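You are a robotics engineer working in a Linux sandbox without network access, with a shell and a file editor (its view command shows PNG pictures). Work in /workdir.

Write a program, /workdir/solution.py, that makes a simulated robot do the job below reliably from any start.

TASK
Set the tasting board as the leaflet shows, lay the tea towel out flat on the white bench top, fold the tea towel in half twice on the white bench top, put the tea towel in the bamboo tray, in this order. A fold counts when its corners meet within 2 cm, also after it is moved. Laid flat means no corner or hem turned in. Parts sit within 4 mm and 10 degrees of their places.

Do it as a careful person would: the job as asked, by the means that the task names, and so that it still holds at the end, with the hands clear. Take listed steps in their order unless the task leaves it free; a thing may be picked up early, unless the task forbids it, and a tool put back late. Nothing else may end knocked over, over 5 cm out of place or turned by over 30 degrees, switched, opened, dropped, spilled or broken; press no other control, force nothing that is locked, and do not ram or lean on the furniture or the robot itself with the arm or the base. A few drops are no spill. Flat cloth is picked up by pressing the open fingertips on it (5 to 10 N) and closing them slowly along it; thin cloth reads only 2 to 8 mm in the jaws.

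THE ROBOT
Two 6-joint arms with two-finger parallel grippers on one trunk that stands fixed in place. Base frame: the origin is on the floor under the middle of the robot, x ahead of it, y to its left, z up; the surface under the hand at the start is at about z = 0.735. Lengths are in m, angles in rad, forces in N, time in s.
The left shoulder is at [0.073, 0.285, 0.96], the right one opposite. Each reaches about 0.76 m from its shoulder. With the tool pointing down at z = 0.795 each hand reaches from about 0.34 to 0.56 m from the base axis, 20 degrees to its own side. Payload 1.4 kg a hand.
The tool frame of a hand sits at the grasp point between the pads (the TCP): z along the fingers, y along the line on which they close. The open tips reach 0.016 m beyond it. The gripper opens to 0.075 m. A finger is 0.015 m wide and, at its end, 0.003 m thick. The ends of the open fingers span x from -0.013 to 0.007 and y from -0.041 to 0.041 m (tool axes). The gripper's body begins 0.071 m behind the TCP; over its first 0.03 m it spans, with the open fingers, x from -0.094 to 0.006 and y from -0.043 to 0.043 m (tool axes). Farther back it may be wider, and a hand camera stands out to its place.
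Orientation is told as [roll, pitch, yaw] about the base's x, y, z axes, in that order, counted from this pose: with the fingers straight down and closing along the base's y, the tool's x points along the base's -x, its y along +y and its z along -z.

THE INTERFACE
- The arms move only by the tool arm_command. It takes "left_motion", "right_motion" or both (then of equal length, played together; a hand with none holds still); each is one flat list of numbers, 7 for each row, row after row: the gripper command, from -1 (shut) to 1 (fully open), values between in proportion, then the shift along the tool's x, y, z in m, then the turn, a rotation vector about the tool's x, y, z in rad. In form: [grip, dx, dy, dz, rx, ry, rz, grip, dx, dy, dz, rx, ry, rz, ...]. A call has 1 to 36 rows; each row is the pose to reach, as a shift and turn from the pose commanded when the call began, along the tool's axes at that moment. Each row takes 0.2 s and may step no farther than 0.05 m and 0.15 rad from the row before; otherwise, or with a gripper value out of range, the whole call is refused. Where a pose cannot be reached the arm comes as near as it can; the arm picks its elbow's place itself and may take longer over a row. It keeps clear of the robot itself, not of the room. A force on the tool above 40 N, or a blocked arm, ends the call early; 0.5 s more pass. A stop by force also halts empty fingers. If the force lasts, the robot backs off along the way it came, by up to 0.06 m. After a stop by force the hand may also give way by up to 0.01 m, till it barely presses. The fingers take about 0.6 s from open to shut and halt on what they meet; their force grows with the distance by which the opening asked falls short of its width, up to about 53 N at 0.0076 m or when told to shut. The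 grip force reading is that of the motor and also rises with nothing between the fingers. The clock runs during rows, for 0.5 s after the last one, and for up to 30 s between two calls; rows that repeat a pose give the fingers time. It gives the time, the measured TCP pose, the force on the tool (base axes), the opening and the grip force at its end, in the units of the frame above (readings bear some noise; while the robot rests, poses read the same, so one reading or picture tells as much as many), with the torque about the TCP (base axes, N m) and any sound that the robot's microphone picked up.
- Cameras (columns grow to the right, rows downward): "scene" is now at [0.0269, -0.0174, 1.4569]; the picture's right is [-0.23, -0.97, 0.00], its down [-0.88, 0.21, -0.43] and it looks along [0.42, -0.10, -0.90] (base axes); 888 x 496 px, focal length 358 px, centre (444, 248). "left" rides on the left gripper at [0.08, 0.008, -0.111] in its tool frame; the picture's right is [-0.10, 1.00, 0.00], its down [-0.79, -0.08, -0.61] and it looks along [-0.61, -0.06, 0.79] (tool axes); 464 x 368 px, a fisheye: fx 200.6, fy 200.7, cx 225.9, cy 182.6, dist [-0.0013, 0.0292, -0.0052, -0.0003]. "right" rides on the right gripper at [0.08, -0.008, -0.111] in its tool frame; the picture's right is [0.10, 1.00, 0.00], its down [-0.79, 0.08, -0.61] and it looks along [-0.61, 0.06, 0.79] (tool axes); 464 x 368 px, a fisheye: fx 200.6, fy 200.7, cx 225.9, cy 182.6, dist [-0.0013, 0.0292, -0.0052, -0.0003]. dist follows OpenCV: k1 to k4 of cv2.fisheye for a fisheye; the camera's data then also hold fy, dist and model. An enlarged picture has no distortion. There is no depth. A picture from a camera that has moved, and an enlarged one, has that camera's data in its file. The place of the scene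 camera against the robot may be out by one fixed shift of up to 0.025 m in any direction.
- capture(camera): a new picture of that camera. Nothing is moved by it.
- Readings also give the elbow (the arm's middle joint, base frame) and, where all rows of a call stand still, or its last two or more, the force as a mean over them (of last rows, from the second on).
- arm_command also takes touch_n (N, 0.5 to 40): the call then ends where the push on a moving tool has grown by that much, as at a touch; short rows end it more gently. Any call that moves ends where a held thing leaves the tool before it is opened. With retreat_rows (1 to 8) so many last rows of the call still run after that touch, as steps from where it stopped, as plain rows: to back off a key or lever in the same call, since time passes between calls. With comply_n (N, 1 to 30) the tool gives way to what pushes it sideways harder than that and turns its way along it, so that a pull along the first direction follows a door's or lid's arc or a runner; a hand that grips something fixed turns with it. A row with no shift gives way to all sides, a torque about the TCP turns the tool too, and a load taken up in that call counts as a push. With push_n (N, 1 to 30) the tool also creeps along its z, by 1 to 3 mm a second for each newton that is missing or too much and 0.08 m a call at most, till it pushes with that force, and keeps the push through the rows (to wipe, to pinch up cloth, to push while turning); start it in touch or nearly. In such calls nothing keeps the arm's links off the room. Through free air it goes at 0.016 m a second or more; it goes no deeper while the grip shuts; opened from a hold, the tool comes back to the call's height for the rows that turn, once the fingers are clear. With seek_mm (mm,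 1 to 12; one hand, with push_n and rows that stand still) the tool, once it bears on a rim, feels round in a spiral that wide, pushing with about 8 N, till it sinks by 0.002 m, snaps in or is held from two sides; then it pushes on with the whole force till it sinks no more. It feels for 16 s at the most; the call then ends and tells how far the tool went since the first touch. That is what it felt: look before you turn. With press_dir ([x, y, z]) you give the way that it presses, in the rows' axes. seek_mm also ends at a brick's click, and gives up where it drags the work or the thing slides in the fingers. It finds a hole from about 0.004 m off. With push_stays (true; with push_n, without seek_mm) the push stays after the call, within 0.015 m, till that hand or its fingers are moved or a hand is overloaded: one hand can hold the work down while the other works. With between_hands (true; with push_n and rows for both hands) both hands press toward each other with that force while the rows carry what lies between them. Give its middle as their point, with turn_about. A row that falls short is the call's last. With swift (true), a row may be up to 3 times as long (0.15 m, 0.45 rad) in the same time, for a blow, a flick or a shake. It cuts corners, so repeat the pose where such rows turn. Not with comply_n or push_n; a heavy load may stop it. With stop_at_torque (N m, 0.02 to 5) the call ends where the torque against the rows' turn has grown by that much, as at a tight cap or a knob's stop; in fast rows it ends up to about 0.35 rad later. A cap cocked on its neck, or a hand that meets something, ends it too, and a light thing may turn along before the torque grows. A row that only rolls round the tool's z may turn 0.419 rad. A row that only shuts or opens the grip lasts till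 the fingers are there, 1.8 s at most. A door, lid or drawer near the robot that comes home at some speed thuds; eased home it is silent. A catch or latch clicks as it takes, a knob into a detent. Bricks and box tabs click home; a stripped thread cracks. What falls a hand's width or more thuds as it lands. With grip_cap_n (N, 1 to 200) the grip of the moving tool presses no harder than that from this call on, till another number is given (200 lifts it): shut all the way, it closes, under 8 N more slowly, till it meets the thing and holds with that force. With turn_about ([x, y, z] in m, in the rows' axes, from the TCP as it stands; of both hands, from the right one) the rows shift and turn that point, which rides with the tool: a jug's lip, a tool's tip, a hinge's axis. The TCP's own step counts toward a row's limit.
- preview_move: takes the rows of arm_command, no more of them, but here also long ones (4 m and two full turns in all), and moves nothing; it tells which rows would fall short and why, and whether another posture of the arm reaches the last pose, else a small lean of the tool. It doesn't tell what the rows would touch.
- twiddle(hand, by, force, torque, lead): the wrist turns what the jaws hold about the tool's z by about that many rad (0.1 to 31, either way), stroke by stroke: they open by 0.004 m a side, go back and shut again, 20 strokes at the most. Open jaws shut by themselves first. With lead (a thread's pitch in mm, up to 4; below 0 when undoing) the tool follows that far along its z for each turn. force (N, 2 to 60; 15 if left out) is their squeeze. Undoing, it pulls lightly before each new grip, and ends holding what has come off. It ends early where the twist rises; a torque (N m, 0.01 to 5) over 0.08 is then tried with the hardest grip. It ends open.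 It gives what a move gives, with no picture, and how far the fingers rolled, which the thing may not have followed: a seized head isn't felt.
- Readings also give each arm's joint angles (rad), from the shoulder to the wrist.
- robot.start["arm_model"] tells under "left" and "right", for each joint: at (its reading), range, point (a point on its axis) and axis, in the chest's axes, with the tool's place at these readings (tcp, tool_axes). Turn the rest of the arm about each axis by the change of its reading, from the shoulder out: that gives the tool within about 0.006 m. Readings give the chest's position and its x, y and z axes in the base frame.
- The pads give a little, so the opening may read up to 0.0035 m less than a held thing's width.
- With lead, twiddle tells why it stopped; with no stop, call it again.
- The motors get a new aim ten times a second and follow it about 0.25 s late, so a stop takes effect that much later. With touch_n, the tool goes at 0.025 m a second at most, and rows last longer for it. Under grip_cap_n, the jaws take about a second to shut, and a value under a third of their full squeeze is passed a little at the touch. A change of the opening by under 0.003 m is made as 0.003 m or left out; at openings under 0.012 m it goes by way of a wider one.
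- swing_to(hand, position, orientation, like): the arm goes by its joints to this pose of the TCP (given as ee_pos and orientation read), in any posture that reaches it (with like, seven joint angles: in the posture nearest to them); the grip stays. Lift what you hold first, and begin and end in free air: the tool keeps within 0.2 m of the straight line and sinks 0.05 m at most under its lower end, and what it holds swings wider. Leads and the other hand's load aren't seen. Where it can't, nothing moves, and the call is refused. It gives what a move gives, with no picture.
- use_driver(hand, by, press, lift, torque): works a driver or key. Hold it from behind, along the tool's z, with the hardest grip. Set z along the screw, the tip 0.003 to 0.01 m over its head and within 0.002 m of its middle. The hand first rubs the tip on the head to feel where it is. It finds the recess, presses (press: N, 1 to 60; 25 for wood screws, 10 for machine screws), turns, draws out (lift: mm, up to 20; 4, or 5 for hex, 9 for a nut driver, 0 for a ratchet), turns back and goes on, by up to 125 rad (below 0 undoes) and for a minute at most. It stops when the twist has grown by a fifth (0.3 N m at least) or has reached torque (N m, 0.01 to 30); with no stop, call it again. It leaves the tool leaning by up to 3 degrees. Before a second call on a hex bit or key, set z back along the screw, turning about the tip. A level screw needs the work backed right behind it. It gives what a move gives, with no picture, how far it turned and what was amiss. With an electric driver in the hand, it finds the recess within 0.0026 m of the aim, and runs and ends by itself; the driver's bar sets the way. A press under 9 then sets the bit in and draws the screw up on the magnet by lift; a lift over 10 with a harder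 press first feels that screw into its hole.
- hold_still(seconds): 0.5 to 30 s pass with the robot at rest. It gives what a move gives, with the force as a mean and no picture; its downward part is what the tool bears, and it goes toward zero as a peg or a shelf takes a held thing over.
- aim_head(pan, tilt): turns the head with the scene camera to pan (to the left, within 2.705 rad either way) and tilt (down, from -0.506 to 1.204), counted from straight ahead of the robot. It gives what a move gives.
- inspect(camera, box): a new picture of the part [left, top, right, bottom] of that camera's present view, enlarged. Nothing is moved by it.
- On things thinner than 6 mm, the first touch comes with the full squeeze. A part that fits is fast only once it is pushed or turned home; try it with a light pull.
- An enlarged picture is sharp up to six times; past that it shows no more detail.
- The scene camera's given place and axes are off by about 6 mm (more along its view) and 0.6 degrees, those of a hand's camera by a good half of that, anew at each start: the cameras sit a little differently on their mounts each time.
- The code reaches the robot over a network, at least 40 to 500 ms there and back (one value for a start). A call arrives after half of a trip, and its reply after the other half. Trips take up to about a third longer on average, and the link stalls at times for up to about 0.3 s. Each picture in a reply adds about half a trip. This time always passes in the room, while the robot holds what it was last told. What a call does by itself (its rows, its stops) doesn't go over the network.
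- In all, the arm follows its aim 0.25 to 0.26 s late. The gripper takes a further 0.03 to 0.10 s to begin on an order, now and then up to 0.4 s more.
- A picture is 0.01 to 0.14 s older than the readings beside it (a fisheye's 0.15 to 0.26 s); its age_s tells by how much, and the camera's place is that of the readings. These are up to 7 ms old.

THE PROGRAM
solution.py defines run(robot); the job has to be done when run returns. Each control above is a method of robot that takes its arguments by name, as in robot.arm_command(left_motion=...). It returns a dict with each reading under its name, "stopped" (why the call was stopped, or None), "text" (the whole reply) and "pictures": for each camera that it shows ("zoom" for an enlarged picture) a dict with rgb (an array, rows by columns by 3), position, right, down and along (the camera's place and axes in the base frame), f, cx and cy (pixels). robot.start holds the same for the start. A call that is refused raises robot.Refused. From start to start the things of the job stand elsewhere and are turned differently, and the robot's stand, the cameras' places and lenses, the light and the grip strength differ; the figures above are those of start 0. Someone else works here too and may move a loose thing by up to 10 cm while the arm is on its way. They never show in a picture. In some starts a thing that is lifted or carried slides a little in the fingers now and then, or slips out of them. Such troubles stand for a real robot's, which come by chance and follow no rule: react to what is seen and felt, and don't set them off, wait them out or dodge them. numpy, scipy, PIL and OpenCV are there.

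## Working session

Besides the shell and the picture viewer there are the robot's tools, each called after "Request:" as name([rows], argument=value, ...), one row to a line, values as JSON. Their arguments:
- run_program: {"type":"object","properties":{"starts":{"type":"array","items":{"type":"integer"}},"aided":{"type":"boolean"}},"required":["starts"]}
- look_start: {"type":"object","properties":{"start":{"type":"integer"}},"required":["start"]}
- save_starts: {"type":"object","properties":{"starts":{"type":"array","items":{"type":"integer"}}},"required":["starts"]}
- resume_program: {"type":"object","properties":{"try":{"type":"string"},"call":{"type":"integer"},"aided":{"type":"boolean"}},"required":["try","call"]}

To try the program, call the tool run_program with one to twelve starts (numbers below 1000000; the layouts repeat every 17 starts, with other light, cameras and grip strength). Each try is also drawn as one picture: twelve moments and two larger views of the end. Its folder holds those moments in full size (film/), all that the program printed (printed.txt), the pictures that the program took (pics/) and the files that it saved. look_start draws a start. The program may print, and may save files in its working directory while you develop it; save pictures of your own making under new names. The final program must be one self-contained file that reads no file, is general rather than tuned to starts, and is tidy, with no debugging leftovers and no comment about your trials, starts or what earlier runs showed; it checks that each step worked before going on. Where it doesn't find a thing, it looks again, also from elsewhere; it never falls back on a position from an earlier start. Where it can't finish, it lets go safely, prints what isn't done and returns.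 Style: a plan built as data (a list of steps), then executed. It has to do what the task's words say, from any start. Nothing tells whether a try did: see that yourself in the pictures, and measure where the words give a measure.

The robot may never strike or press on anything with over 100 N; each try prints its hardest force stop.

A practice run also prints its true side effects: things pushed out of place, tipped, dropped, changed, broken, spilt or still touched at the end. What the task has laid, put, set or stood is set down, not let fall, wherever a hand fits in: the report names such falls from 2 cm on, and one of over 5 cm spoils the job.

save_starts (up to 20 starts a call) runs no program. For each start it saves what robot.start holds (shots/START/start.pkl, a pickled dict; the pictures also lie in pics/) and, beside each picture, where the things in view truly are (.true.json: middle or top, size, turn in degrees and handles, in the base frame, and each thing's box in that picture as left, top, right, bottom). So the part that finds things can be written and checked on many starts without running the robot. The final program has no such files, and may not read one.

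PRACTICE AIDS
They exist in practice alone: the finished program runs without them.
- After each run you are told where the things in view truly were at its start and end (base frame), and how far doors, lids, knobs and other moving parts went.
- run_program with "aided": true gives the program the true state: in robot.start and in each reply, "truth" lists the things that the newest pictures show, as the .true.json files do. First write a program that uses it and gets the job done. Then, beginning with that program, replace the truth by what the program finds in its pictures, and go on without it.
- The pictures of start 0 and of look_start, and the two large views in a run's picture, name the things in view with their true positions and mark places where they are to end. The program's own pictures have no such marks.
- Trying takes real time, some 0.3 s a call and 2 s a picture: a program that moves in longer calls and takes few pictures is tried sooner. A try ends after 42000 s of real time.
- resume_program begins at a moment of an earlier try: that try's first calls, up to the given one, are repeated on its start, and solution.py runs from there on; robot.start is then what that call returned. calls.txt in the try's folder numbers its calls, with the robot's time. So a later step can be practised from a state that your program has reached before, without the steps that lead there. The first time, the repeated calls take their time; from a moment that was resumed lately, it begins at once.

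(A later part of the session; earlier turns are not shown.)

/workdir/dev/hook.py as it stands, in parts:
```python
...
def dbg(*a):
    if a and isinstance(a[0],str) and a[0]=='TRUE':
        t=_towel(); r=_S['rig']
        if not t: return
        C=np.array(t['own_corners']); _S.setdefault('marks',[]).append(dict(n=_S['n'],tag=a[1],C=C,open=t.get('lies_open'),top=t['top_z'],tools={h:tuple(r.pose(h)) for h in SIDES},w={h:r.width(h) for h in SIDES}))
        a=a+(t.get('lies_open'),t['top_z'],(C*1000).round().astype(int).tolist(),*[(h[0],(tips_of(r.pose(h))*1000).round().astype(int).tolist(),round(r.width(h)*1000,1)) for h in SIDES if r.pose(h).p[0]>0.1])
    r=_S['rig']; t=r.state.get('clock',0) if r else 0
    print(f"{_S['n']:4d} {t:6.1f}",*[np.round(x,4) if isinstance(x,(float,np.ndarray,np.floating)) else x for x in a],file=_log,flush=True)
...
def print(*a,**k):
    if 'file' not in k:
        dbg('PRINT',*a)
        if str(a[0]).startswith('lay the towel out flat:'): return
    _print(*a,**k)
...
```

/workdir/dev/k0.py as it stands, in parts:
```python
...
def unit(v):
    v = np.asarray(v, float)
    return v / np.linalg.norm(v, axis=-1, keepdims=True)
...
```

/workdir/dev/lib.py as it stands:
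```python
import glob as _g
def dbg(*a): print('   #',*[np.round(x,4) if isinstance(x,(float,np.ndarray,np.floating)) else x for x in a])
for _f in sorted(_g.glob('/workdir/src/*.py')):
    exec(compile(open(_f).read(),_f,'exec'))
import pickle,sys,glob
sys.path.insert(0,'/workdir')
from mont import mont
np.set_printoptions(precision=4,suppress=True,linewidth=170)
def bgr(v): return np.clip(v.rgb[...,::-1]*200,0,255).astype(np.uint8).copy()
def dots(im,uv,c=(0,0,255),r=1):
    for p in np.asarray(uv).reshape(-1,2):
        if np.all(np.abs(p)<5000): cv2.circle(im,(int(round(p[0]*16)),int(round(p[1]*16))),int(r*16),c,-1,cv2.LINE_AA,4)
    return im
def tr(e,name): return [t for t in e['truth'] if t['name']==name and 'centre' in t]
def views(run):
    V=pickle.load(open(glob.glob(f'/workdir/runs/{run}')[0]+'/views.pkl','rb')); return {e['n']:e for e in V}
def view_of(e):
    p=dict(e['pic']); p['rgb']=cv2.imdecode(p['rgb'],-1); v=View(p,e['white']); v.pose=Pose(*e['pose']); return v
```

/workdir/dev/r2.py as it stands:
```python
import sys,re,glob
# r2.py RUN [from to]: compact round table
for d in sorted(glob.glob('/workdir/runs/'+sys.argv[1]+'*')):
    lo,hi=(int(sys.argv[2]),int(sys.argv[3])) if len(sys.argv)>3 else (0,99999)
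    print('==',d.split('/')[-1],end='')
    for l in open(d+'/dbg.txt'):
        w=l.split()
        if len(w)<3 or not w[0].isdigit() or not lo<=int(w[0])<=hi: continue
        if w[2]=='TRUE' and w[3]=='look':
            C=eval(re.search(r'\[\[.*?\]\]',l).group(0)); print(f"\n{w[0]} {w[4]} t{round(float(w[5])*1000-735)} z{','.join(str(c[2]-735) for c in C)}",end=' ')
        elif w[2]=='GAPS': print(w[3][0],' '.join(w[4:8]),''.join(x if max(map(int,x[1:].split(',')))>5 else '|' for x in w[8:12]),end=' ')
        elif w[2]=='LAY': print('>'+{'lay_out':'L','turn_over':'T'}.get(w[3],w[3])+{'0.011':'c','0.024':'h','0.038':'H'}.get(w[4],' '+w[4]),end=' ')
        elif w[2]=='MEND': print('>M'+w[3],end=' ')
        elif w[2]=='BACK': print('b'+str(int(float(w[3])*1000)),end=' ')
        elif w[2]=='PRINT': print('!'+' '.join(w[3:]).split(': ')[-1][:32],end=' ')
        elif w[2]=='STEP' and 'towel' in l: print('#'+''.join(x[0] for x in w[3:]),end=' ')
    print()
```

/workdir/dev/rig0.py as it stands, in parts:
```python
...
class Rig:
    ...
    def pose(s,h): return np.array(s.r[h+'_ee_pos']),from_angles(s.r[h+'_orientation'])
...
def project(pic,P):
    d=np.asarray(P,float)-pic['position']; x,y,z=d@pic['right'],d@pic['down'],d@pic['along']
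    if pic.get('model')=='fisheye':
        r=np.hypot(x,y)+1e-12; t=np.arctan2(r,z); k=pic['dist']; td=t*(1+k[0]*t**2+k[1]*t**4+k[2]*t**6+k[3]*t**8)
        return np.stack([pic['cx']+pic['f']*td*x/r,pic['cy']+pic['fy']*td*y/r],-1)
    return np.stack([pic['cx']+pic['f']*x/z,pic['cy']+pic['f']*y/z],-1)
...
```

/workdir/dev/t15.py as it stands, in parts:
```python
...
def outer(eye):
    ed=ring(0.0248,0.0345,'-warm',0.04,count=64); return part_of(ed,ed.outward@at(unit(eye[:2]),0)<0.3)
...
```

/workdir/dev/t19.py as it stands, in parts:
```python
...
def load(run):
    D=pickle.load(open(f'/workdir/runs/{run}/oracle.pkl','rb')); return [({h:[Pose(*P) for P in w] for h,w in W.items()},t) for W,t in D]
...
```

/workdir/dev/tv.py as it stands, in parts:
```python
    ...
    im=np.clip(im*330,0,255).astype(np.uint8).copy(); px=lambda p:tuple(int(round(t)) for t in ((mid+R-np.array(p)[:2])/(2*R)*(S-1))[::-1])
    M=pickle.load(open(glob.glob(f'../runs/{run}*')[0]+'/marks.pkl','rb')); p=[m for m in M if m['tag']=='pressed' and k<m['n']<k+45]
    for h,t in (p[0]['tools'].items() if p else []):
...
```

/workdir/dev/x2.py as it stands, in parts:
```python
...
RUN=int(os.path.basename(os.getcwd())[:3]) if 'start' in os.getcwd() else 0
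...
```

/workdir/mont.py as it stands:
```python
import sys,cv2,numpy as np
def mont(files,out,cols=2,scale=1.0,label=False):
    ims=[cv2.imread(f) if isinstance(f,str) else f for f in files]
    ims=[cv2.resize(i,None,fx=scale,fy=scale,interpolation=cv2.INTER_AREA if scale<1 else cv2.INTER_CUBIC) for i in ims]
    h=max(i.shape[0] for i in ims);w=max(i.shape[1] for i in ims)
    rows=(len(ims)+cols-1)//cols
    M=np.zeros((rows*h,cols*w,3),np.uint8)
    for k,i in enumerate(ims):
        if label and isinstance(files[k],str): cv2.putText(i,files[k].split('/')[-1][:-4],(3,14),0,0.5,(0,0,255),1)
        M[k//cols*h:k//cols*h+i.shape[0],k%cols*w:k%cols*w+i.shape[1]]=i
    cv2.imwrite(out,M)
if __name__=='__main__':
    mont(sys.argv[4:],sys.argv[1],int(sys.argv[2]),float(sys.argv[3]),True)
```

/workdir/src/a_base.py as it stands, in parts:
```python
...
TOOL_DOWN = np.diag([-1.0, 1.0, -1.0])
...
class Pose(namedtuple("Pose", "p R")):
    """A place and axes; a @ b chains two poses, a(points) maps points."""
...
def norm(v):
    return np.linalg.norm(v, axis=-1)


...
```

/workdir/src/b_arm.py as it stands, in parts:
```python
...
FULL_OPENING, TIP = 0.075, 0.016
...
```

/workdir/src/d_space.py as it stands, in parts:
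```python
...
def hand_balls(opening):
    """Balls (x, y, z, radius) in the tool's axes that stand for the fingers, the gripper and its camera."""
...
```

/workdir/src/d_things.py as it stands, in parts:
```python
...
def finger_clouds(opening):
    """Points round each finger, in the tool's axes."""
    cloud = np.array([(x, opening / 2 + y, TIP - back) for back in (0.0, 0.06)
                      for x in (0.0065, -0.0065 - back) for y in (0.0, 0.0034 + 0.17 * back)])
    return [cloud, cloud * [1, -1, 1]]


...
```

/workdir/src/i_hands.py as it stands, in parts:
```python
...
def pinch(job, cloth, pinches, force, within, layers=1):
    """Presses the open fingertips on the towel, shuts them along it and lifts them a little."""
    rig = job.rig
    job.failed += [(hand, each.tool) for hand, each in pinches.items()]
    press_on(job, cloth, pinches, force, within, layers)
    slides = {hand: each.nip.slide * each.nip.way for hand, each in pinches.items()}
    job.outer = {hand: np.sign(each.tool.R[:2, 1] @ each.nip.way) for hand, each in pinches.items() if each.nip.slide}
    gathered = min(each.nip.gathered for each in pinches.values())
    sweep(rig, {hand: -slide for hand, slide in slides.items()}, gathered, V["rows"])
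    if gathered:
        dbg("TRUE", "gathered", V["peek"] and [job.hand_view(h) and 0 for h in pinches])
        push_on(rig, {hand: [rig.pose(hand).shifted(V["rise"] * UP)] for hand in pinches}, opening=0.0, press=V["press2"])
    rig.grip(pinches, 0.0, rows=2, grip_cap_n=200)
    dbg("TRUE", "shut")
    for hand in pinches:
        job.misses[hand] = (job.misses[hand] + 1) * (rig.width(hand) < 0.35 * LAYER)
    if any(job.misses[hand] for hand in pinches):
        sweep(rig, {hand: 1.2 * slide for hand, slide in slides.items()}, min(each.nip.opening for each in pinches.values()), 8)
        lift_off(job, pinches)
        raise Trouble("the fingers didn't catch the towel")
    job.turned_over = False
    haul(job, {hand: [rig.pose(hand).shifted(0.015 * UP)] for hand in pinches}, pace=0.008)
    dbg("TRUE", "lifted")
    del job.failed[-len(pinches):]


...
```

```bash
cd /workdir/dev; (python3 r2.py 062_start222 0 1150; python3 r2.py 062_start227 0 1250;  python3 r2.py 062_start232; python3 r2.py 062_start236 0 1200) | sed "s/the fingers didn't catch the tow/MISS/g" | grep -v -E "press_c|turn_le|turn_to|put_in|#fttih" 
```

```text
== 062_start222#lttof 
332 0.33 t47 z1,1,1,1 >L bring 
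350 0.33 t47 z1,1,1,1 >Lc b6 
391 0.49 t48 z1,8,1,1 >Lc b6 
426 0.52 t21 z1,13,1,1 >Lc b25 
465 0.94 t15 z7,1,1,2 
509 0.51 t15 z10,1,9,1 !fold_on 0.51 [14 38] L4 t1619 #lttof 
512 0.51 t15 z10,1,9,1 >Lc b25 
548 0.5 t26 z10,1,8,1 >Lc b6 
584 0.51 t27 z11,1,8,1 >Lc b25 
619 0.46 t36 z13,9,7,1 >Lc b25 
654 0.48 t35 z13,2,8,1 >Lc !MISS 
685 0.48 t33 z11,3,5,1 >Lc !MISS 
716 0.49 t32 z11,3,5,1 >Lc b6 
753 0.97 t12 z1,12,9,1 
797 0.5 t13 z1,4,7,3 !fold_on 0.5 [ 3 68] L7 t3124 #lttof 
800 0.5 t13 z1,4,7,3 >Lc b6 
837 0.48 t29 z3,3,4,2 >Lc !MISS 
870 0.47 t30 z3,3,5,2 >Lc !MISS 
903 0.48 t30 z3,3,5,2 >Lc b25 
938 0.45 t25 z3,3,8,3 >Lc b25 
974 0.46 t34 z2,1,5,4 >Lc !MISS 
1005 0.46 t33 z11,1,4,2 >Lc !MISS 
1043 0.47 t33 z2,1,5,9 >Lc b6 
1078 0.95 t21 z3,21,5,4 F 3/3 17/10 3/3 14/13 ||8,6,1|| >M1 
1109 0.97 t22 z3,22,5,2 F 2/3 6/9 2/4 15/14 |||| >M3 
1138 0.96 t14 z3,1,5,3 F 2/2 6/9 2/4 18/9 |||| >M3 
== 062_start227#lttof 
294 0.31 t46 z1,1,1,1 >Lc b25 
338 0.43 t45 z1,1,1,1 >Lc b25 
373 0.95 t24 z1,5,1,24 F 9/6 46/26 2/2 3/1 ||6,4,2|| >M1 
402 0.95 t15 z1,5,1,6 F 7/6 19/4 2/1 4/1 ||15,8,4|| >M7 
405 0.95 t15 z1,5,1,6 F 7/6 19/4 2/1 4/1 ||15,8,4|| >Th 
436 0.82 t16 z1,5,8,2 T 3/4 56/9 42/1 2/2 ||52,52,49|| >Lh b25 
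472 0.95 t19 z8,10,4,2 F 21/3 0/2 0/1 0/2 ||||1,11,20 >M15 
475 0.95 t19 z8,10,4,2 F 21/3 0/2 0/1 0/2 ||||1,11,20 >M14 
499 0.98 t13 z6,10,4,2 
537 0.51 t12 z4,11,6,1 !fold_on 0.51 [9 9] L4 t1713 
582 0.5 t13 z5,11,6,1 
638 0.24 t39 z1,4,8,1 !fold_ag 0.24 [31 44 48] L4 t2235 #tttttt 
690 0.33 t44 z14,8,23,27 !the corners of the folded towel  !check_t FAILED 0.33 [ 82 102 112 #lttof 
693 0.33 t44 z14,8,23,27 >from_tray 0 
719 0.2 t54 z35,3,3,3 >L bring 
737 0.2 t43 z3,6,4,3 >L bring 
754 0.2 t39 z3,3,3,3 >L bring 
771 0.2 t40 z3,3,3,2 >L bring 
788 0.2 t40 z3,3,3,3 >L bring 
805 0.2 t39 z3,3,3,3 >L bring 
822 0.21 t36 z2,3,3,2 >L bring 
839 0.21 t34 z4,3,3,3 >L bring 
857 0.21 t34 z2,3,3,3 >L bring 
875 0.21 t35 z1,2,3,2 >L bring 
892 0.21 t35 z1,2,3,2 >L bring 
910 0.22 t35 z2,2,4,2 >Lc b6 
940 0.3 t48 z1,1,1,1 >Lc b6 
989 0.45 t27 z7,1,1,2 >Lc b6 
1029 0.42 t26 z18,3,3,1 >Lc b6 
1065 0.44 t28 z7,5,21,1 >Lc b6 
1100 0.78 t34 z5,4,13,31 F 53/8 1/2 7/4 41/5 |||9,20,29|24,30,55 >TH !MISS 
1149 0.83 t26 z6,5,9,26 F 13/13 47/2 8/4 6/5 |26,19,9|37,23,11|| >M7 
1152 0.83 t26 z6,5,9,26 F 14/13 47/2 8/4 6/5 |26,19,9|37,23,11|| >M4 
1171 0.87 t20 z5,5,9,20 F 8/4 32/1 8/4 6/6 |16,10,3|26,18,11|| >M7 
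1174 0.87 t20 z5,5,9,20 F 8/4 32/1 8/4 6/6 |16,10,3|26,18,11|| >M8 
1197 0.92 t24 z4,5,6,13 F 19/7 18/3 2/3 8/7 |14,10,7|9,3,0|| >M4 
1216 0.92 t21 z6,5,1,8 F 14/8 22/3 4/4 12/7 ||11,6,2|| >Th !MISS 
1245 0.9 t21 z6,5,5,21 F 23/16 23/1 3/4 9/6 |9,8,4|17,8,3|| >M7 
== 062_start232!the hand's camera doesn't show t #lttof 
373 0.3 t44 z1,1,1,1 >Lc b25 
408 0.57 t36 z1,1,1,1 >Lc b25 
447 0.61 t27 z13,1,8,1 >Lc b25 
485 0.62 t31 z11,1,1,1 >Lc b25 
521 0.86 t29 z12,6,6,1 F 60/25 45/20 2/3 28/17 |18,12,18|14,2,2||1,1,15 >Lc b25 
558 0.96 t14 z6,1,5,2 
600 0.5 t15 z15,11,1,7 !fold_on 0.5 [6 9] L5 t2233 
647 0.5 t15 z15,11,1,7 
698 0.29 t27 z5,22,3,1 !fold_ag 0.29 [33 39 52] L5 t2845 #tttttt 
741 0.29 t27 z9,27,8,5 !check_t 0.29 [38 46 59] L5 t3042 #lttof 
746 0.29 t27 z9,27,8,5 >from_tray 0 
770 0.2 t58 z1,20,4,1 >L bring 
787 0.25 t36 z3,23,2,1 >L bring 
804 0.26 t35 z3,23,3,1 >L bring 
822 0.26 t32 z4,23,3,1 >Lc b25 
852 0.28 t27 z3,22,4,1 >L bring 
869 0.28 t27 z4,22,4,1 >Lc b6 
899 0.36 t38 z11,7,4,1 >Lc b25 
932 0.57 t29 z4,1,5,1 >Lc !MISS 
961 0.56 t27 z9,1,5,1 >Lc b25 
998 0.62 t20 z3,11,4,1 >Lc !MISS 
1029 0.6 t21 z3,12,3,1 >Lc !MISS 
1056 0.59 t21 z3,12,3,1 >Lc b6 
1090 0.89 t21 z1,14,1,13 F 34/15 15/15 37/7 41/21 |9,1,1|0,2,14|6,5,5| >M9 
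1093 0.89 t21 z1,14,1,13 F 34/14 15/15 37/8 42/25 |9,1,1|1,2,15|6,5,5| >M3 
1124 0.88 t21 z1,12,1,13 F 31/14 16/15 39/8 47/25 |7,0,1|2,3,15|7,7,9| >M2 
1153 0.88 t20 z3,11,1,13 F 33/16 21/17 21/8 48/15 |8,2,2|4,0,7|4,2,9|13,6,2 >M13 
1156 0.88 t20 z3,11,1,13 F 33/16 21/17 21/8 47/14 |9,2,2|3,0,7|4,2,8|13,6,2 >M3 
1185 0.88 t19 z3,8,1,13 F 30/14 18/15 31/8 51/22 |8,0,1|2,1,13|4,7,12|8,2,2 >TH !MISS 
1225 0.88 t16 z6,8,1,13 F 30/15 21/17 4/4 53/21 |8,2,1||3,3,14|18,7,1 >TH !MISS 
1260 0.89 t17 z13,5,1,13 F 31/17 19/17 0/8 51/20 |9,0,0||2,2,18|17,9,2 >TH !MISS 
1317 0.88 t19 z13,5,1,13 F 32/16 19/18 0/8 55/19 |9,1,0||2,3,22|20,9,2 >Lc !MISS 
1360 0.87 t18 z5,7,1,10 F 22/9 38/17 9/12 47/17 |8,4,10|13,1,1|0,1,12|13,4,0 >M13 
1381 0.89 t17 z5,7,1,10 F 19/10 33/15 12/12 46/22 |4,2,8|9,0,1|0,2,10| >M3 
1412 0.88 t17 z5,8,1,10 F 26/10 36/18 10/12 47/22 |10,6,9|11,0,0|0,0,6|8,1,0 >M1 
1441 0.92 t16 z5,7,1,10 F 25/11 15/16 12/11 42/21 |8,1,1||| >M0 
1472 0.9 t16 z4,8,1,10 !time up in lay the towel out fla 
== 062_start236#lttof 
283 0.25 t51 z2,1,1,7 >Lc b25 
322 0.27 t42 z16,1,10,1 >Lc b25 
362 0.42 t44 z1,2,10,4 >Lc b6 
406 0.93 t13 z5,1,4,3 F 4/3 12/3 0/2 6/3 ||12,10,4|| >M7 
430 0.97 t11 z4,1,7,3 
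486 0.5 t20 z2,1,1,6 !fold_on 0.5 [10 11] L3 t1666 
531 0.5 t13 z2,1,1,6 
583 0.26 t24 z7,5,4,1 !fold_ag 0.26 [ 9 10 11] L3 t2135 #tttttt 
626 0.27 t25 z11,10,9,5 !check_t 0.27 [ 8 9 11] L3 t2324 #lttof 
631 0.27 t25 z11,10,9,5 >from_tray 0 
655 0.18 t58 z1,1,1,1 >L bring 
672 0.24 t34 z2,1,1,1 >L bring 
689 0.25 t25 z3,2,1,1 >L bring 
707 0.26 t25 z2,1,1,1 >L bring 
725 0.26 t27 z3,1,1,1 >L bring 
742 0.26 t26 z2,1,1,1 >Lc b25 !the arm was blocked (forearm on  !the held thing left the tool; th 
783 0.2 t39 z1,1,4,2 >L bring 
800 0.2 t34 z1,1,2,3 >L bring 
817 0.21 t34 z1,1,2,3 >L bring 
834 0.21 t35 z1,1,2,3 >L bring 
851 0.21 t35 z1,1,2,3 >L bring 
868 0.21 t35 z1,1,2,3 >L bring 
885 0.21 t35 z1,1,2,3 >L bring 
902 0.21 t36 z1,1,2,3 >Lc b25 
934 0.31 t59 z1,3,4,10 >Lc b6 
968 0.5 t36 z1,1,2,10 >Lc !MISS 
999 0.51 t32 z1,1,3,11 >Lc b6 
1037 0.94 t17 z13,1,2,17 !MISS 
1074 0.93 t17 z13,1,2,17 !MISS 
1130 0.91 t20 z14,1,2,10 !the towel doesn't lie flat !fold_on FAILED 0.91 [259 273] L1 #lttof 
1133 0.91 t20 z14,1,2,10 F 12/4 5/9 27/7 0/2 ||0,2,10|6,4,0| >Th !MISS 
1166 0.9 t19 z13,1,2,10 F 12/4 11/9 37/8 5/2 ||0,6,18|| >M9 
1187 0.92 t19 z13,1,2,11 F 9/3 7/8 27/7 7/2 ||0,3,12|| >M9 
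```

```bash
cd /workdir; for s in 221 222 223 224 225 227 229 232 236; do grep -B1 -E "STOP (the arm was|the force)" runs/062_start$s/dbg.txt | grep STOP | sed -e "s/^/$s/" -e 's/the force on the tool passed its limit/FORCE/; s/the arm was blocked/BLK/' | cut -c1-200 | head -5; done
```

```text
(no output)
```

```bash
cd /workdir; for s in 221 222 223 224 225 227 229 232 236; do grep -E "STOP [a-z]" runs/062_start$s/dbg.txt | grep -v "held thing" | sed -e "s/^/$s/" -e 's/the force on the tool passed its limit/FORCE/; s/the arm was blocked/BLK/' | cut -c1-230 | head -4; done; grep -h "PRINT.*blocked" runs/062*/dbg.txt | cut -d: -f2- | sort | uniq -c
```

```text
2221339 1883.2 STOP stopped in row 5 (left hand): FORCE at 46 N (th ('l', [0.302, 0.068, 0.789], [0.3, -0.3, 3.7]) ('r', [0.304, -0.17, 0.77], [0.2, 0.6, 0.2]) gap 0.155
2221566 2197.4 STOP stopped in row 6 (left hand): FORCE at 40 N (th ('l', [0.319, 0.089, 0.748], [0.5, 0.7, 0.6]) ('r', [0.304, -0.163, 0.753], [0.1, 0.1, 2.3]) gap 0.186
223 314  362.6 STOP stopped in row 2 (left hand): FORCE at 50 N (th ('l', [0.385, 0.08, 0.763], [0.6, -0.8, 1.7]) ('r', [0.409, -0.075, 0.759], [0.4, 0.7, 1.4]) gap -0.016
223 841 1273.7 STOP stopped in row 9 (left hand): BLK (arm near the other arm); the  ('l', [0.501, 0.098, 0.755], [-0.2, -1.3, -0.9]) ('r', [0.304, 0.064, 0.761], [-0.3, -0.1, -0.1]) gap -0.003
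223 867 1312.9 STOP stopped in row 9 (left hand): BLK (arm near the other arm); the  ('l', [0.504, 0.097, 0.758], [1.0, 0.3, 0.5]) ('r', [0.308, 0.065, 0.758], [0.9, 1.9, 0.1]) gap -0.002
223 892 1350.4 STOP stopped in row 6 (left hand): BLK (arm near the other arm); the  ('l', [0.504, 0.098, 0.762], [0.1, -0.5, -0.2]) ('r', [0.306, 0.064, 0.761], [-0.2, 1.9, 0.6]) gap -0.003
224 304  372.0 STOP stopped in row 1 (left hand): BLK (arm near the other arm); the  ('l', [0.346, 0.178, 0.769], [0.4, 0.7, 2.8]) ('r', [0.34, -0.001, 0.759], [-0.3, 0.4, -0.5]) gap -0.001
224 305  373.2 STOP stopped in row 3 (left hand): BLK (arm near the other arm); the  ('l', [0.346, 0.178, 0.769], [-0.5, 0.5, 1.5]) ('r', [0.341, 0.001, 0.759], [1.9, 0.3, 0.1]) gap -0.003
224 306  376.3 STOP stopped in row 12 (right hand): FORCE at 43 N ( ('l', [0.399, 0.205, 0.954], [-0.8, -4.8, 0.1]) ('r', [0.43, -0.062, 0.957], [-1.2, 4.3, -0.4]) gap 0.175
224 309  382.4 STOP stopped in row 2 (left hand): FORCE at 68 N (th ('l', [0.384, 0.214, 0.758], [-0.6, 1.0, 1.3]) ('r', [0.422, -0.043, 0.753], [-1.2, -0.6, 0.1]) gap 0.098
225 631  900.9 STOP stopped in row 6 (left hand): BLK (arm near the other arm); the  ('l', [0.321, 0.022, 0.764], [0.8, -0.6, -0.4]) ('r', [0.522, 0.023, 0.765], [-0.2, -0.7, -0.3]) gap -0.001
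225 943 1468.4 STOP stopped in row 1 (left hand): BLK (forearm on the other arm); th ('l', [0.313, 0.076, 0.774], [-0.2, 0.3, 1.0]) ('r', [0.322, -0.052, 0.769], [1.1, 0.3, 0.2]) gap -0.013
2251311 2211.3 STOP stopped in row 2 (right hand): FORCE at 43 N (t ('l', [0.327, 0.093, 0.754], [-1.6, 1.4, 1.7]) ('r', [0.307, -0.08, 0.759], [0.4, 0.2, 0.2]) gap 0.001
229 885 1104.8 STOP stopped in row 19 (right hand): FORCE at 41 N ( ('l', [0.28, 0.376, 0.969], [1.4, -4.1, 1.2]) ('r', [0.38, 0.149, 0.971], [-5.5, 1.1, -1.1]) gap 0.171
236 767 1161.9 STOP stopped in row 1 (left hand): BLK (forearm on the other arm); th ('l', [0.33, 0.071, 0.789], [0.1, -0.3, 0.1]) ('r', [0.324, -0.057, 0.79], [-0.2, -0.2, 0.6]) gap -0.011
      2  stopped in row 1 (left hand): the arm was blocked (arm near the other arm); the commanded pose is now the measured one
      1  stopped in row 1 (left hand): the arm was blocked (forearm on the other arm); the commanded pose is now the measured one
      1  stopped in row 5 (left hand): the arm was blocked (arm near the other arm); the commanded pose is now the measured one
      3  stopped in row 6 (left hand): the arm was blocked (arm near the other arm); the commanded pose is now the measured one
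      1  stopped in row 7 (left hand): the arm was blocked (arm near the other arm); the commanded pose is now the measured one
      1  stopped in row 8 (left hand): the arm was blocked (arm near the other arm); the commanded pose is now the measured one
      3  stopped in row 9 (left hand): the arm was blocked (arm near the other arm); the commanded pose is now the measured one
```

```bash
cd /workdir/dev; cat > f2.py <<'E'
import sys,re,glob,numpy as np
# f2.py RUN: the stages of each second fold
for d in sorted(glob.glob('/workdir/runs/'+sys.argv[1]+'*')):
    on=False
    for l in open(d+'/dbg.txt'):
        w=l.split()
        if len(w)<3 or not w[0].isdigit(): continue
        if w[2]=='STEP':
            on=l.strip().endswith(sys.argv[2] if len(sys.argv)>2 else 'again')
            if on: print('==',d[-3:],w[0])
        elif on and w[2]=='TRUE' and w[3] in('look','pressed','shut','lifted','hung','laid','out'):
            C=np.array(eval(re.search(r'\[\[.*?\]\]',l).group(0)))-[0,0,735]; H=[eval(x) for x in re.findall(r"\('[lr]', \[.*?\], [-\d.]+\)",l)]
            print('  ',w[0],w[3][:5],' '.join(','.join(map(str,c)) for c in C) if w[3] not in('shut','lifted','out') else '',*[f"{h}{p[0]},{p[1]},{p[2]-735} w{x}" if w[3] in('pressed','hung') else f"w{x}" for h,p,x in H],end='\n' if w[3] not in('shut','lifted','out') else '')
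        elif on and w[2] in('FOLDED','STOP'): print('  ',' '.join(w[2:])[:130])
E
python3 f2.py 062
```

```text
== 221 497
   501 look 556,-7,1 552,-6,2 272,-88,8 270,-87,1
   FOLDED 1 [0.299 0.149 0.295 0.148] [0.152 0.301 0.152 0.301] [0.002 0.002 0.004 0.003] 0.5203
   528 press 555,-6,1 551,-5,2 271,-89,8 269,-88,1 l421,-70,2 w66.5 r451,-182,2 w38.9
   531 shut  w4.1 w3.6   532 lifte  w4.1 w3.6   537 hung 429,-47,25 427,-43,31 412,-44,33 414,-47,25 l419,-73,148 w4.1 r448,-176,162 w3.6
   540 laid 0.46,0.72,-735.52 0.56,-0.68,-735.47 w4.1 w3.6
   543 out  w14.4 w13.9   548 look 526,43,6 521,46,7 515,50,3 525,46,6
== 221 986
   990 look 278,-92,12 277,-85,13 559,-19,2 555,-20,1
   FOLDED 1 [0.292 0.143 0.3 0.147] [0.15 0.301 0.15 0.301] [0.003 0.001 0.009 0.009] 0.5062
   1010 press 278,-92,12 277,-85,13 559,-19,2 555,-20,1 l424,-72,2 w65.5 r448,-180,2 w38.4
   1013 shut  w3.8 w1.9   1014 lifte  w3.8 w1.9   1019 hung 411,-51,31 396,-57,35 433,-58,31 423,-65,28 l426,-76,148 w3.8 r447,-179,161 w1.9
   1022 laid 0.46,0.72,-735.52 0.57,-0.68,-735.47 w3.8 w1.9
   1025 out  w13.9 w14.4   1030 look 535,43,1 527,43,2 538,34,5 540,30,7
== 223 1237
   1241 look 292,30,3 582,80,1 577,82,3 295,26,11
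   FOLDED 1 [0.301 0.146 0.294 0.146] [0.149 0.302 0.149 0.302] [0.002 0.001 0.003 0.001] 0.5145
   1282 press 291,30,3 580,79,1 575,82,3 294,25,11 l442,33,2 w65.9 r460,-78,2 w38.9
   1285 shut  w9.2 w4.4   1286 lifte  w9.2 w4.1   1291 hung 427,1,1 484,4,1 455,59,29 423,32,16 l441,31,147 w9.2 r459,-74,161 w4.1
   1294 laid 0.49,0.73,-735.48 0.49,-0.73,-735.47 w8.9 w4.1
   1297 out  w14.1 w13.7   1302 look 571,-25,1 573,-18,1 530,52,2 528,29,2
== 223 1707
   1711 look 352,-136,2 360,-131,1 618,-1,2 611,-7,2
== 225 770
   774 look 582,-5,9 585,1,1 332,143,1 325,128,11
   FOLDED 1 [0.297 0.147 0.289 0.146] [0.297 0.149 0.297 0.149] [0.001 0.007 0.006 0.001] 0.5064
   808 press 582,-3,9 584,3,1 333,143,1 326,128,11 l444,58,2 w65.8 r392,-39,2 w38.9
   811 shut  w4.8 w3.4   812 lifte  w4.6 w3.4   817 hung 472,47,32 454,64,28 458,77,33 418,77,39 l440,55,146 w4.6 r391,-38,162 w3.4
   820 laid 0.49,0.73,-735.48 0.48,-0.73,-735.48 w4.8 w3.4
   823 out  w14.4 w14.4   828 look 522,54,11 524,59,4 521,61,3 513,52,1
== 227 578
   582 look 270,3,5 274,4,11 564,32,6 558,31,1
   FOLDED 1 [0.297 0.144 0.298 0.148] [0.149 0.3 0.149 0.3 ] [0.002 0.003 0.002 0.003] 0.5134
   618 press 269,4,4 274,6,11 561,32,7 556,31,1 l420,5,2 w66.0 r433,-108,2 w38.9
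   621 shut  w3.7 w2.1   622 lifte  w3.7 w2.1   627 hung 399,-2,39 374,1,50 440,7,34 432,3,30 l419,0,149 w3.7 r430,-104,161 w2.1
   630 laid 0.51,0.73,-735.46 0.52,-0.73,-735.45 w3.7 w2.1
   633 out  w14.5 w13.8   638 look 506,9,1 488,11,4 536,6,8 532,7,1
== 232 643
   647 look 611,-5,15 610,1,11 344,-107,1 343,-109,7
   FOLDED 1 [0.302 0.149 0.295 0.145] [0.149 0.305 0.149 0.305] [0.001 0.004 0.002 0.001] 0.5168
   678 press 611,-5,15 609,1,11 342,-106,1 341,-108,7 l429,53,2 w38.9 r475,-53,2 w65.9
   681 shut  w3.0 w3.3   682 lifte  w3.0 w3.3   687 hung 496,-42,29 488,-6,23 461,-41,20 462,-49,26 l431,52,161 w3.0 r473,-49,145 w3.3
   690 laid 0.49,-0.73,-735.48 0.53,0.67,-735.52 w2.6 w3.3
   693 out  w13.7 w14.4   698 look 477,-124,5 500,-81,22 499,-100,3 485,-110,1
== 236 527
   531 look 560,-93,2 557,-85,1 266,-84,1 271,-86,6
   FOLDED 1 [0.3 0.147 0.298 0.146] [0.304 0.149 0.304 0.149] [0.002 0.003 0.003 0.004] 0.5183
   563 press 560,-93,2 557,-85,1 266,-84,1 271,-86,6 l420,37,2 w38.9 r420,-75,2 w65.9
   566 shut  w4.1 w4.4   567 lifte  w4.1 w4.1   572 hung 423,-84,27 423,-75,26 402,-84,29 398,-82,30 l417,36,163 w4.1 r418,-70,148 w4.1
   575 laid 0.49,-0.72,-735.49 0.57,0.6,-735.55 w3.7 w4.4
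   578 out  w13.7 w14.4   583 look 533,-70,7 535,-60,5 535,-65,4 527,-67,1
```

```bash
cd /workdir/dev; for r in 045 046 047 048 049 050 051 052 053 054 055 056 057 058 059 060; do d=$(ls -d ../runs/${r}_*); echo -n "$r "; grep -E "TRUE (shut|pressed)" $d/dbg.txt | grep -E "\('l'.*\('r'" | sed -E "s/.*TRUE ([a-z]).*\('l', \[[^]]*\], ([0-9.]+)\).*\('r', \[[^]]*\], ([0-9.]+)\).*/\1 \2 \3;/" | tr '\n' ' '; grep -E "fold|\[" $d/printed.txt | cut -c1-60 | tr '\n' '|' | cut -c1-250; echo; done; cat hv.py; cat x8.py
```

```text
045 p 66.0 65.5; s 4.4 5.4; fold_agai  0.26 [20 21 24] t=237|

046 p 66.0 65.5; s 3.9 4.3; fold_agai  0.27 [19 21 22] t=289|

047 p 65.8 65.5; s 4.8 4.4; fold_agai  0.27 [21 22 25] t=316|

048 p 71.6 69.5; s 3.6 4.6; fold_agai  0.27 [22 24 27] t=247|

049 p 65.8 65.5; s 4.1 4.1; fold_agai  0.28 [24 28 28] t=185|

050 p 38.9 65.5; s 1.9 4.1; fold_agai  0.28 [25 27 28] t=194|

051 p 66.0 67.3; s 4.6 4.3; fold_agai  0.27 [26 26 32] t=377|

052 p 38.9 67.5; s 3.9 4.3; fold_agai  0.27 [12 14 14] t=294|

053 p 42.8 69.5; s 2.4 3.6; fold_agai  0.29 [47 47 48] t=304|

054 p 41.8 70.6; s 1.9 4.4; fold_agai  0.28 [30 35 38] t=293|

055 p 41.8 70.4; s 2.0 3.6; fold_agai  0.27 [26 27 31] t=298|

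056 p 68.9 70.4; s 4.1 4.3; fold_agai  0.28 [26 30 36] t=281|

057 p 38.9 67.3; s 2.2 4.3; fold_agai  0.27 [10 10 11] t=277|

058 
059 p 38.6 39.3; s 1.7 2.6; p 66.0 38.9; s 3.6 4.3; spread  0.97 [282 283] t=372|fold_once  0.49 [ 2 23] t=555|fold_agai  0.26 [69 69 69] t=895|check_tra  0.26 [10 10 15] t=1064|

060 spread  0.99 [285 285] t=217|

from lib import *
# hv.py RUN... : last four hand views and the last scene view of each run, one row each
rows=[]
for run in sys.argv[1:]:
    V=views(run+'*'); ks=[k for k in sorted(V) if V[k]['cam']!='scene'][-4:]; ims=[]
    for k in ks:
        im=cv2.imdecode(V[k]['pic']['rgb'],-1)[...,::-1][40:260,120:340]; im=np.clip((im/255.)**0.7*290,0,255).astype(np.uint8)[::-1,::-1]
        im=cv2.resize(im,(330,330),interpolation=cv2.INTER_CUBIC); cv2.putText(im,f"{run} {k} {V[k]['cam']}",(3,14),0,.5,(0,0,255),1); ims.append(im)
    v=view_of(V[max(V)]); px=np.argwhere(blobs(opened(is_cloth(v),2),50)[0]); lo,hi=px.min(0),px.max(0); c=(lo+hi)/2; s=165/((hi-lo).max()/2+12)
    ims.append(cv2.warpAffine(np.clip(v.rgb[...,::-1]*300,0,255).astype(np.uint8),np.array([[s,0,165-s*c[1]],[0,s,165-s*c[0]]]),(330,330),flags=cv2.INTER_CUBIC))
    rows.append(np.hstack(ims))
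cv2.imwrite('../pics/a.png',np.vstack(rows))
def restore():
    K=_pickle.load(open(f'/workdir/dev/keep_{V["src"]}.pkl','rb')); return K
def sums(i0):
    M=_S.get('marks',[])[i0:]; g={m['tag']:m for m in M}
    if 'pressed' in g and 'shut' in g and 'hung' in g and 'out' in g:
        p=g['pressed']; T=Pose(*p['tools']['left']); u=unit(T.R[:2,1]); s=np.sign((p['C'][:,:2]-T.p[:2])@u)
        f=lambda a:np.round(a*1000).astype(int).tolist()
        return f"from{f(np.abs((p['C'][:,:2]-T.p[:2])@u)*s)} in{f(-s*((g['shut']['C']-p['C'])[:,:2]@u))} w{[round(w*1e3,1) for w in g['shut']['w'].values()]} tip{[round((tips_of(Pose(*t))[2]-BENCH_Z)*1e3) for t in g['shut']['tools'].values()]} z{f(g['hung']['C'][:,2]-BENCH_Z)}"
    return ''
def main(robot):
    job=Job(robot); K=restore(); rig=job.rig
    rig.offset.update(K['offset']); rig.twist.update(K['twist']); rig.camera_shift.update(K['shift']); job.tuned=set(SIDES); job.sighted=set(SIDES)
    Job.loose_parts=lambda s,v:[]
    job.survey(); job.placed={x.name:x.place for x in SEATS}; job.place=choose_place(job); job.folds=[np.array(f,float) for f in V['folds']]
    for step in [next(s for s in PLAN if s.action.__name__==a) for a in V['steps']]:
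        dbg('STEP',step.name); i0=len(_S.get('marks',[]))
        try: ok=carry_out(job,step)
        except TimeUp: print('time up'); break
        report(step.action.__name__,ok)
        if not ok: break
    if V['last']: look_at_towel(job,4)
```

```bash
cd /workdir/dev; cat > t65.py <<'E'
from lib import *
V=views('059*'); e=[x for x in V.values() if x['cam']=='scene'][-1]; eye=e['pose'][0]; print(eye)
rows=[]
for d in sorted(glob.glob('/workdir/runs/062*')):
    try: C=pickle.load(open(d+'/calls.pkl','rb'))
    except Exception: continue
    ns=np.array([c['n'] for c in C]); lost=set()
    for l in open(d+'/dbg.txt'):
        m=re.match(r' *(\d+) +[\d.]+ tip seen (\w+) \[(.*?)\] ([-\d.]+)',l)
        if not m: continue
        n,h,sh,sc=int(m[1]),m[2],np.array(m[3].split(),float),float(m[4])
        if h in lost: continue
        st=C[np.searchsorted(ns,n,'right')-1]['st']
        T=Pose(np.array(st[h+'_ee_pos']),Rotation.from_euler('xyz',st[h+'_orientation']).as_matrix()@TOOL_DOWN); w=st[h+'_gripper_width']
        tips=[T([0,s*(w/2+.001),TIP]) for s in(1,-1)]; tips.sort(key=lambda p:norm(p-eye)); B=hand_balls(w); B=B[B[:,2]<-0.045]
        g=[]
        for tip in tips:
            u=unit(eye-tip); P=T(B[:,:3])-tip; dd=norm(P-np.outer(P@u,u))-B[:,3]; g.append((dd.min(),B[dd.argmin(),0]))
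        rows.append((d[-3:],n,h[0],norm(sh),sc,g[0][0]*1e3,g[0][1],g[1][0]*1e3,*(T.R.T@unit(eye-tips[0]))))
        if sc>0.7 and norm(sh)>14: print(rows[-1][:3],np.round(rows[-1][3:],2),sh[:2]); 
        if sc>0.7 and norm(sh)>17: lost.add(h)
R=np.array([r[3:] for r in rows],float)
for lo,hi in zip([-99,-15,-5,0,5,10,15,25],[-15,-5,0,5,10,15,25,99]):
    k=(R[:,2]>=lo)&(R[:,2]<hi); print(lo,hi,k.sum(),'score>.7',(R[k,1]>.7).sum(),'>.85',(R[k,1]>.85).sum(),'big',((R[k,1]>.7)&(R[k,0]>10)).sum())
im=np.full((600,900,3),255,np.uint8)
for r in R:
    c=(0,0,255) if r[1]>.7 and r[0]>10 else (0,160,0) if r[1]>.85 else (0,200,255) if r[1]>.7 else (150,150,150)
    cv2.circle(im,(int(450+430*r[5]),int(300+430*r[6])),3,c,-1)
cv2.line(im,(450,0),(450,600),(0,0,0),1); cv2.line(im,(0,300),(900,300),(0,0,0),1)
cv2.imwrite('../pics/a.png',im)
E
python3 t65.py
```

```text
[ 0.0359 -0.0001  1.4881]
('221', 344, 'r') [ 14.56   0.83  -5.53  -0.01 -17.93  -0.09   0.15  -0.98] [-14.   4.]
('221', 348, 'r') [ 18.6    0.8   -3.49  -0.01 -15.04  -0.07   0.17  -0.98] [15. 11.]
('222', 1215, 'r') [19.51  0.83  7.25 -0.04 -8.65 -0.37  0.28 -0.88] [ 0.5 19.5]
('222', 1249, 'l') [ 19.3    0.78   2.82  -0.04 -23.16  -0.31  -0.21  -0.93] [-11.5 -15.5]
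('223', 1264, 'l') [15.44  0.89 36.24 -0.07  2.23 -0.58 -0.49 -0.65] [-14.    6.5]
('224', 658, 'r') [ 16.1    0.84  -1.38  -0.04 -24.44  -0.36   0.18  -0.91] [  7.  -14.5]
('224', 696, 'r') [ 15.81   0.95  -2.66  -0.04 -14.43  -0.42   0.2   -0.89] [  5. -15.]
('224', 764, 'r') [19.72  0.81  5.45 -0.04 -3.03 -0.47  0.24 -0.85] [-10.  17.]
('224', 916, 'l') [19.51  0.8  13.53 -0.04 -7.78 -0.41 -0.33 -0.85] [ -0.5 -19.5]
('225', 582, 'l') [20.    0.89 13.86 -0.04 -5.94 -0.31 -0.33 -0.89] [ 0. 20.]
('225', 629, 'r') [19.21  0.73 27.81 -0.01 -3.32  0.01  0.35 -0.94] [15. 12.]
('226', 435, 'l') [ 18.67   0.9    9.81  -0.04 -29.75  -0.36  -0.15  -0.92] [ 6.5 17.5]
('226', 559, 'r') [ 19.96   0.78   2.3   -0.01 -17.43  -0.19   0.22  -0.96] [-7.5 18.5]
('227', 652, 'r') [20.    0.76 37.39 -0.01 -1.63 -0.18  0.44 -0.88] [-16.  12.]
('227', 1111, 'l') [19.91  0.76 16.68 -0.04 -0.6  -0.49 -0.34 -0.8 ] [  8.5 -18. ]
('229', 1239, 'l') [ 15.95   0.82  21.64   0.08 -10.44   0.57   0.12  -0.82] [ -8.5 -13.5]
('229', 1243, 'l') [16.81  0.81 21.71  0.08 -9.76  0.57  0.12 -0.81] [ -8.5 -14.5]
('232', 1204, 'r') [19.91  0.73 24.85 -0.04 -0.03 -0.48  0.41 -0.78] [ 8.5 18. ]
('236', 419, 'r') [ 18.61   0.95  19.02  -0.04 -14.58  -0.42   0.25  -0.87] [-18.5   2. ]
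('236', 1174, 'l') [ 15.04   0.96  18.58  -0.04 -26.17  -0.33  -0.24  -0.91] [-14.5  -4. ]
('236', 1217, 'l') [14.08  0.86 16.64 -0.01  6.77 -0.08 -0.52 -0.85] [-14.   -1.5]
('236', 1239, 'l') [19.91  0.71 19.19 -0.01  9.45 -0.09 -0.54 -0.84] [12.5 15.5]
-99 -15 0 score>.7 0 >.85 0 big 0
-15 -5 20 score>.7 5 >.85 2 big 1
-5 0 8 score>.7 6 >.85 3 big 3
0 5 18 score>.7 11 >.85 6 big 3
5 10 31 score>.7 29 >.85 18 big 5
10 15 28 score>.7 27 >.85 17 big 2
15 25 146 score>.7 136 >.85 107 big 18
25 99 187 score>.7 169 >.85 147 big 8
```

View /workdir/pics/a.png

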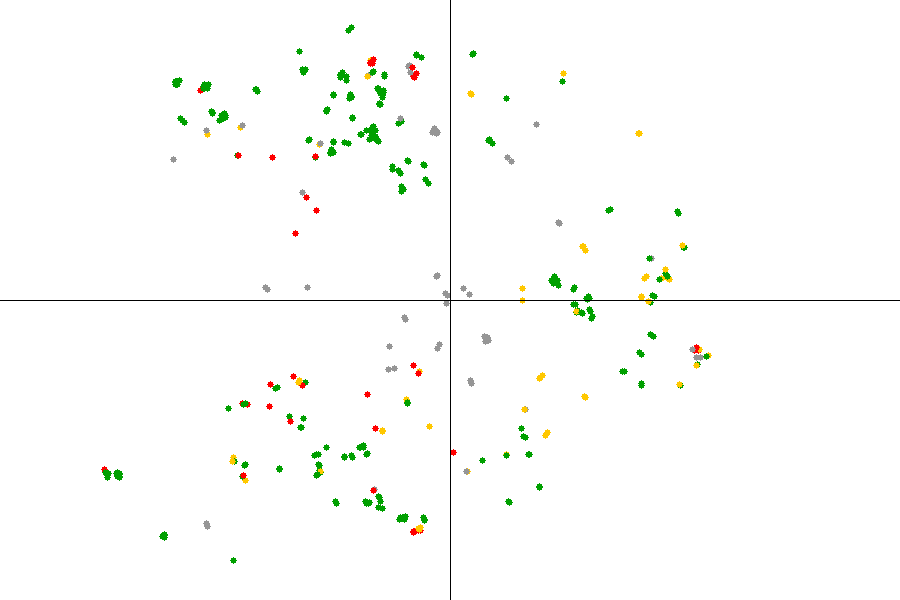

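```bash
cd /workdir/dev; cat > t66.py <<'E'
from lib import *
ims=[]
for run in sys.argv[1:]:
  V=views(run+'*'); d=glob.glob(f'../runs/{run}*')[0]
  for l in open(d+'/dbg.txt'):
    m=re.match(r' *(\d+) +[\d.]+ tip seen (\w+) \[(.*?)\] ([-\d.]+)',l)
    if not m: continue
    e=V[int(m[1])]; h=m[2]; v=view_of(e); T=Pose(*e['tools'][h]); cl=min([T(c) for c in finger_clouds(e['state'][h+'_gripper_width']-.002)],key=lambda c:norm(c[0]-v.pose.p))
    tip=cl[:4].mean(0); im=np.clip(v.rgb[...,::-1]**.7*255,0,255).astype(np.uint8).copy()
    cv2.polylines(im,[cv2.convexHull(np.round(v.project(cl+np.array(m[3].split(),float)/1e3)).astype(np.int32))],True,(0,0,255),1)
    im=cv2.resize(im,(220,220),interpolation=cv2.INTER_AREA); cv2.putText(im,f'{m[1]} {m[4][:4]}',(3,14),0,.5,(0,0,255),1); ims.append(im)
mont(ims[::2],'../pics/a.png',7,1)
E
python3 t66.py 059 060
```

```text
(no output)
```

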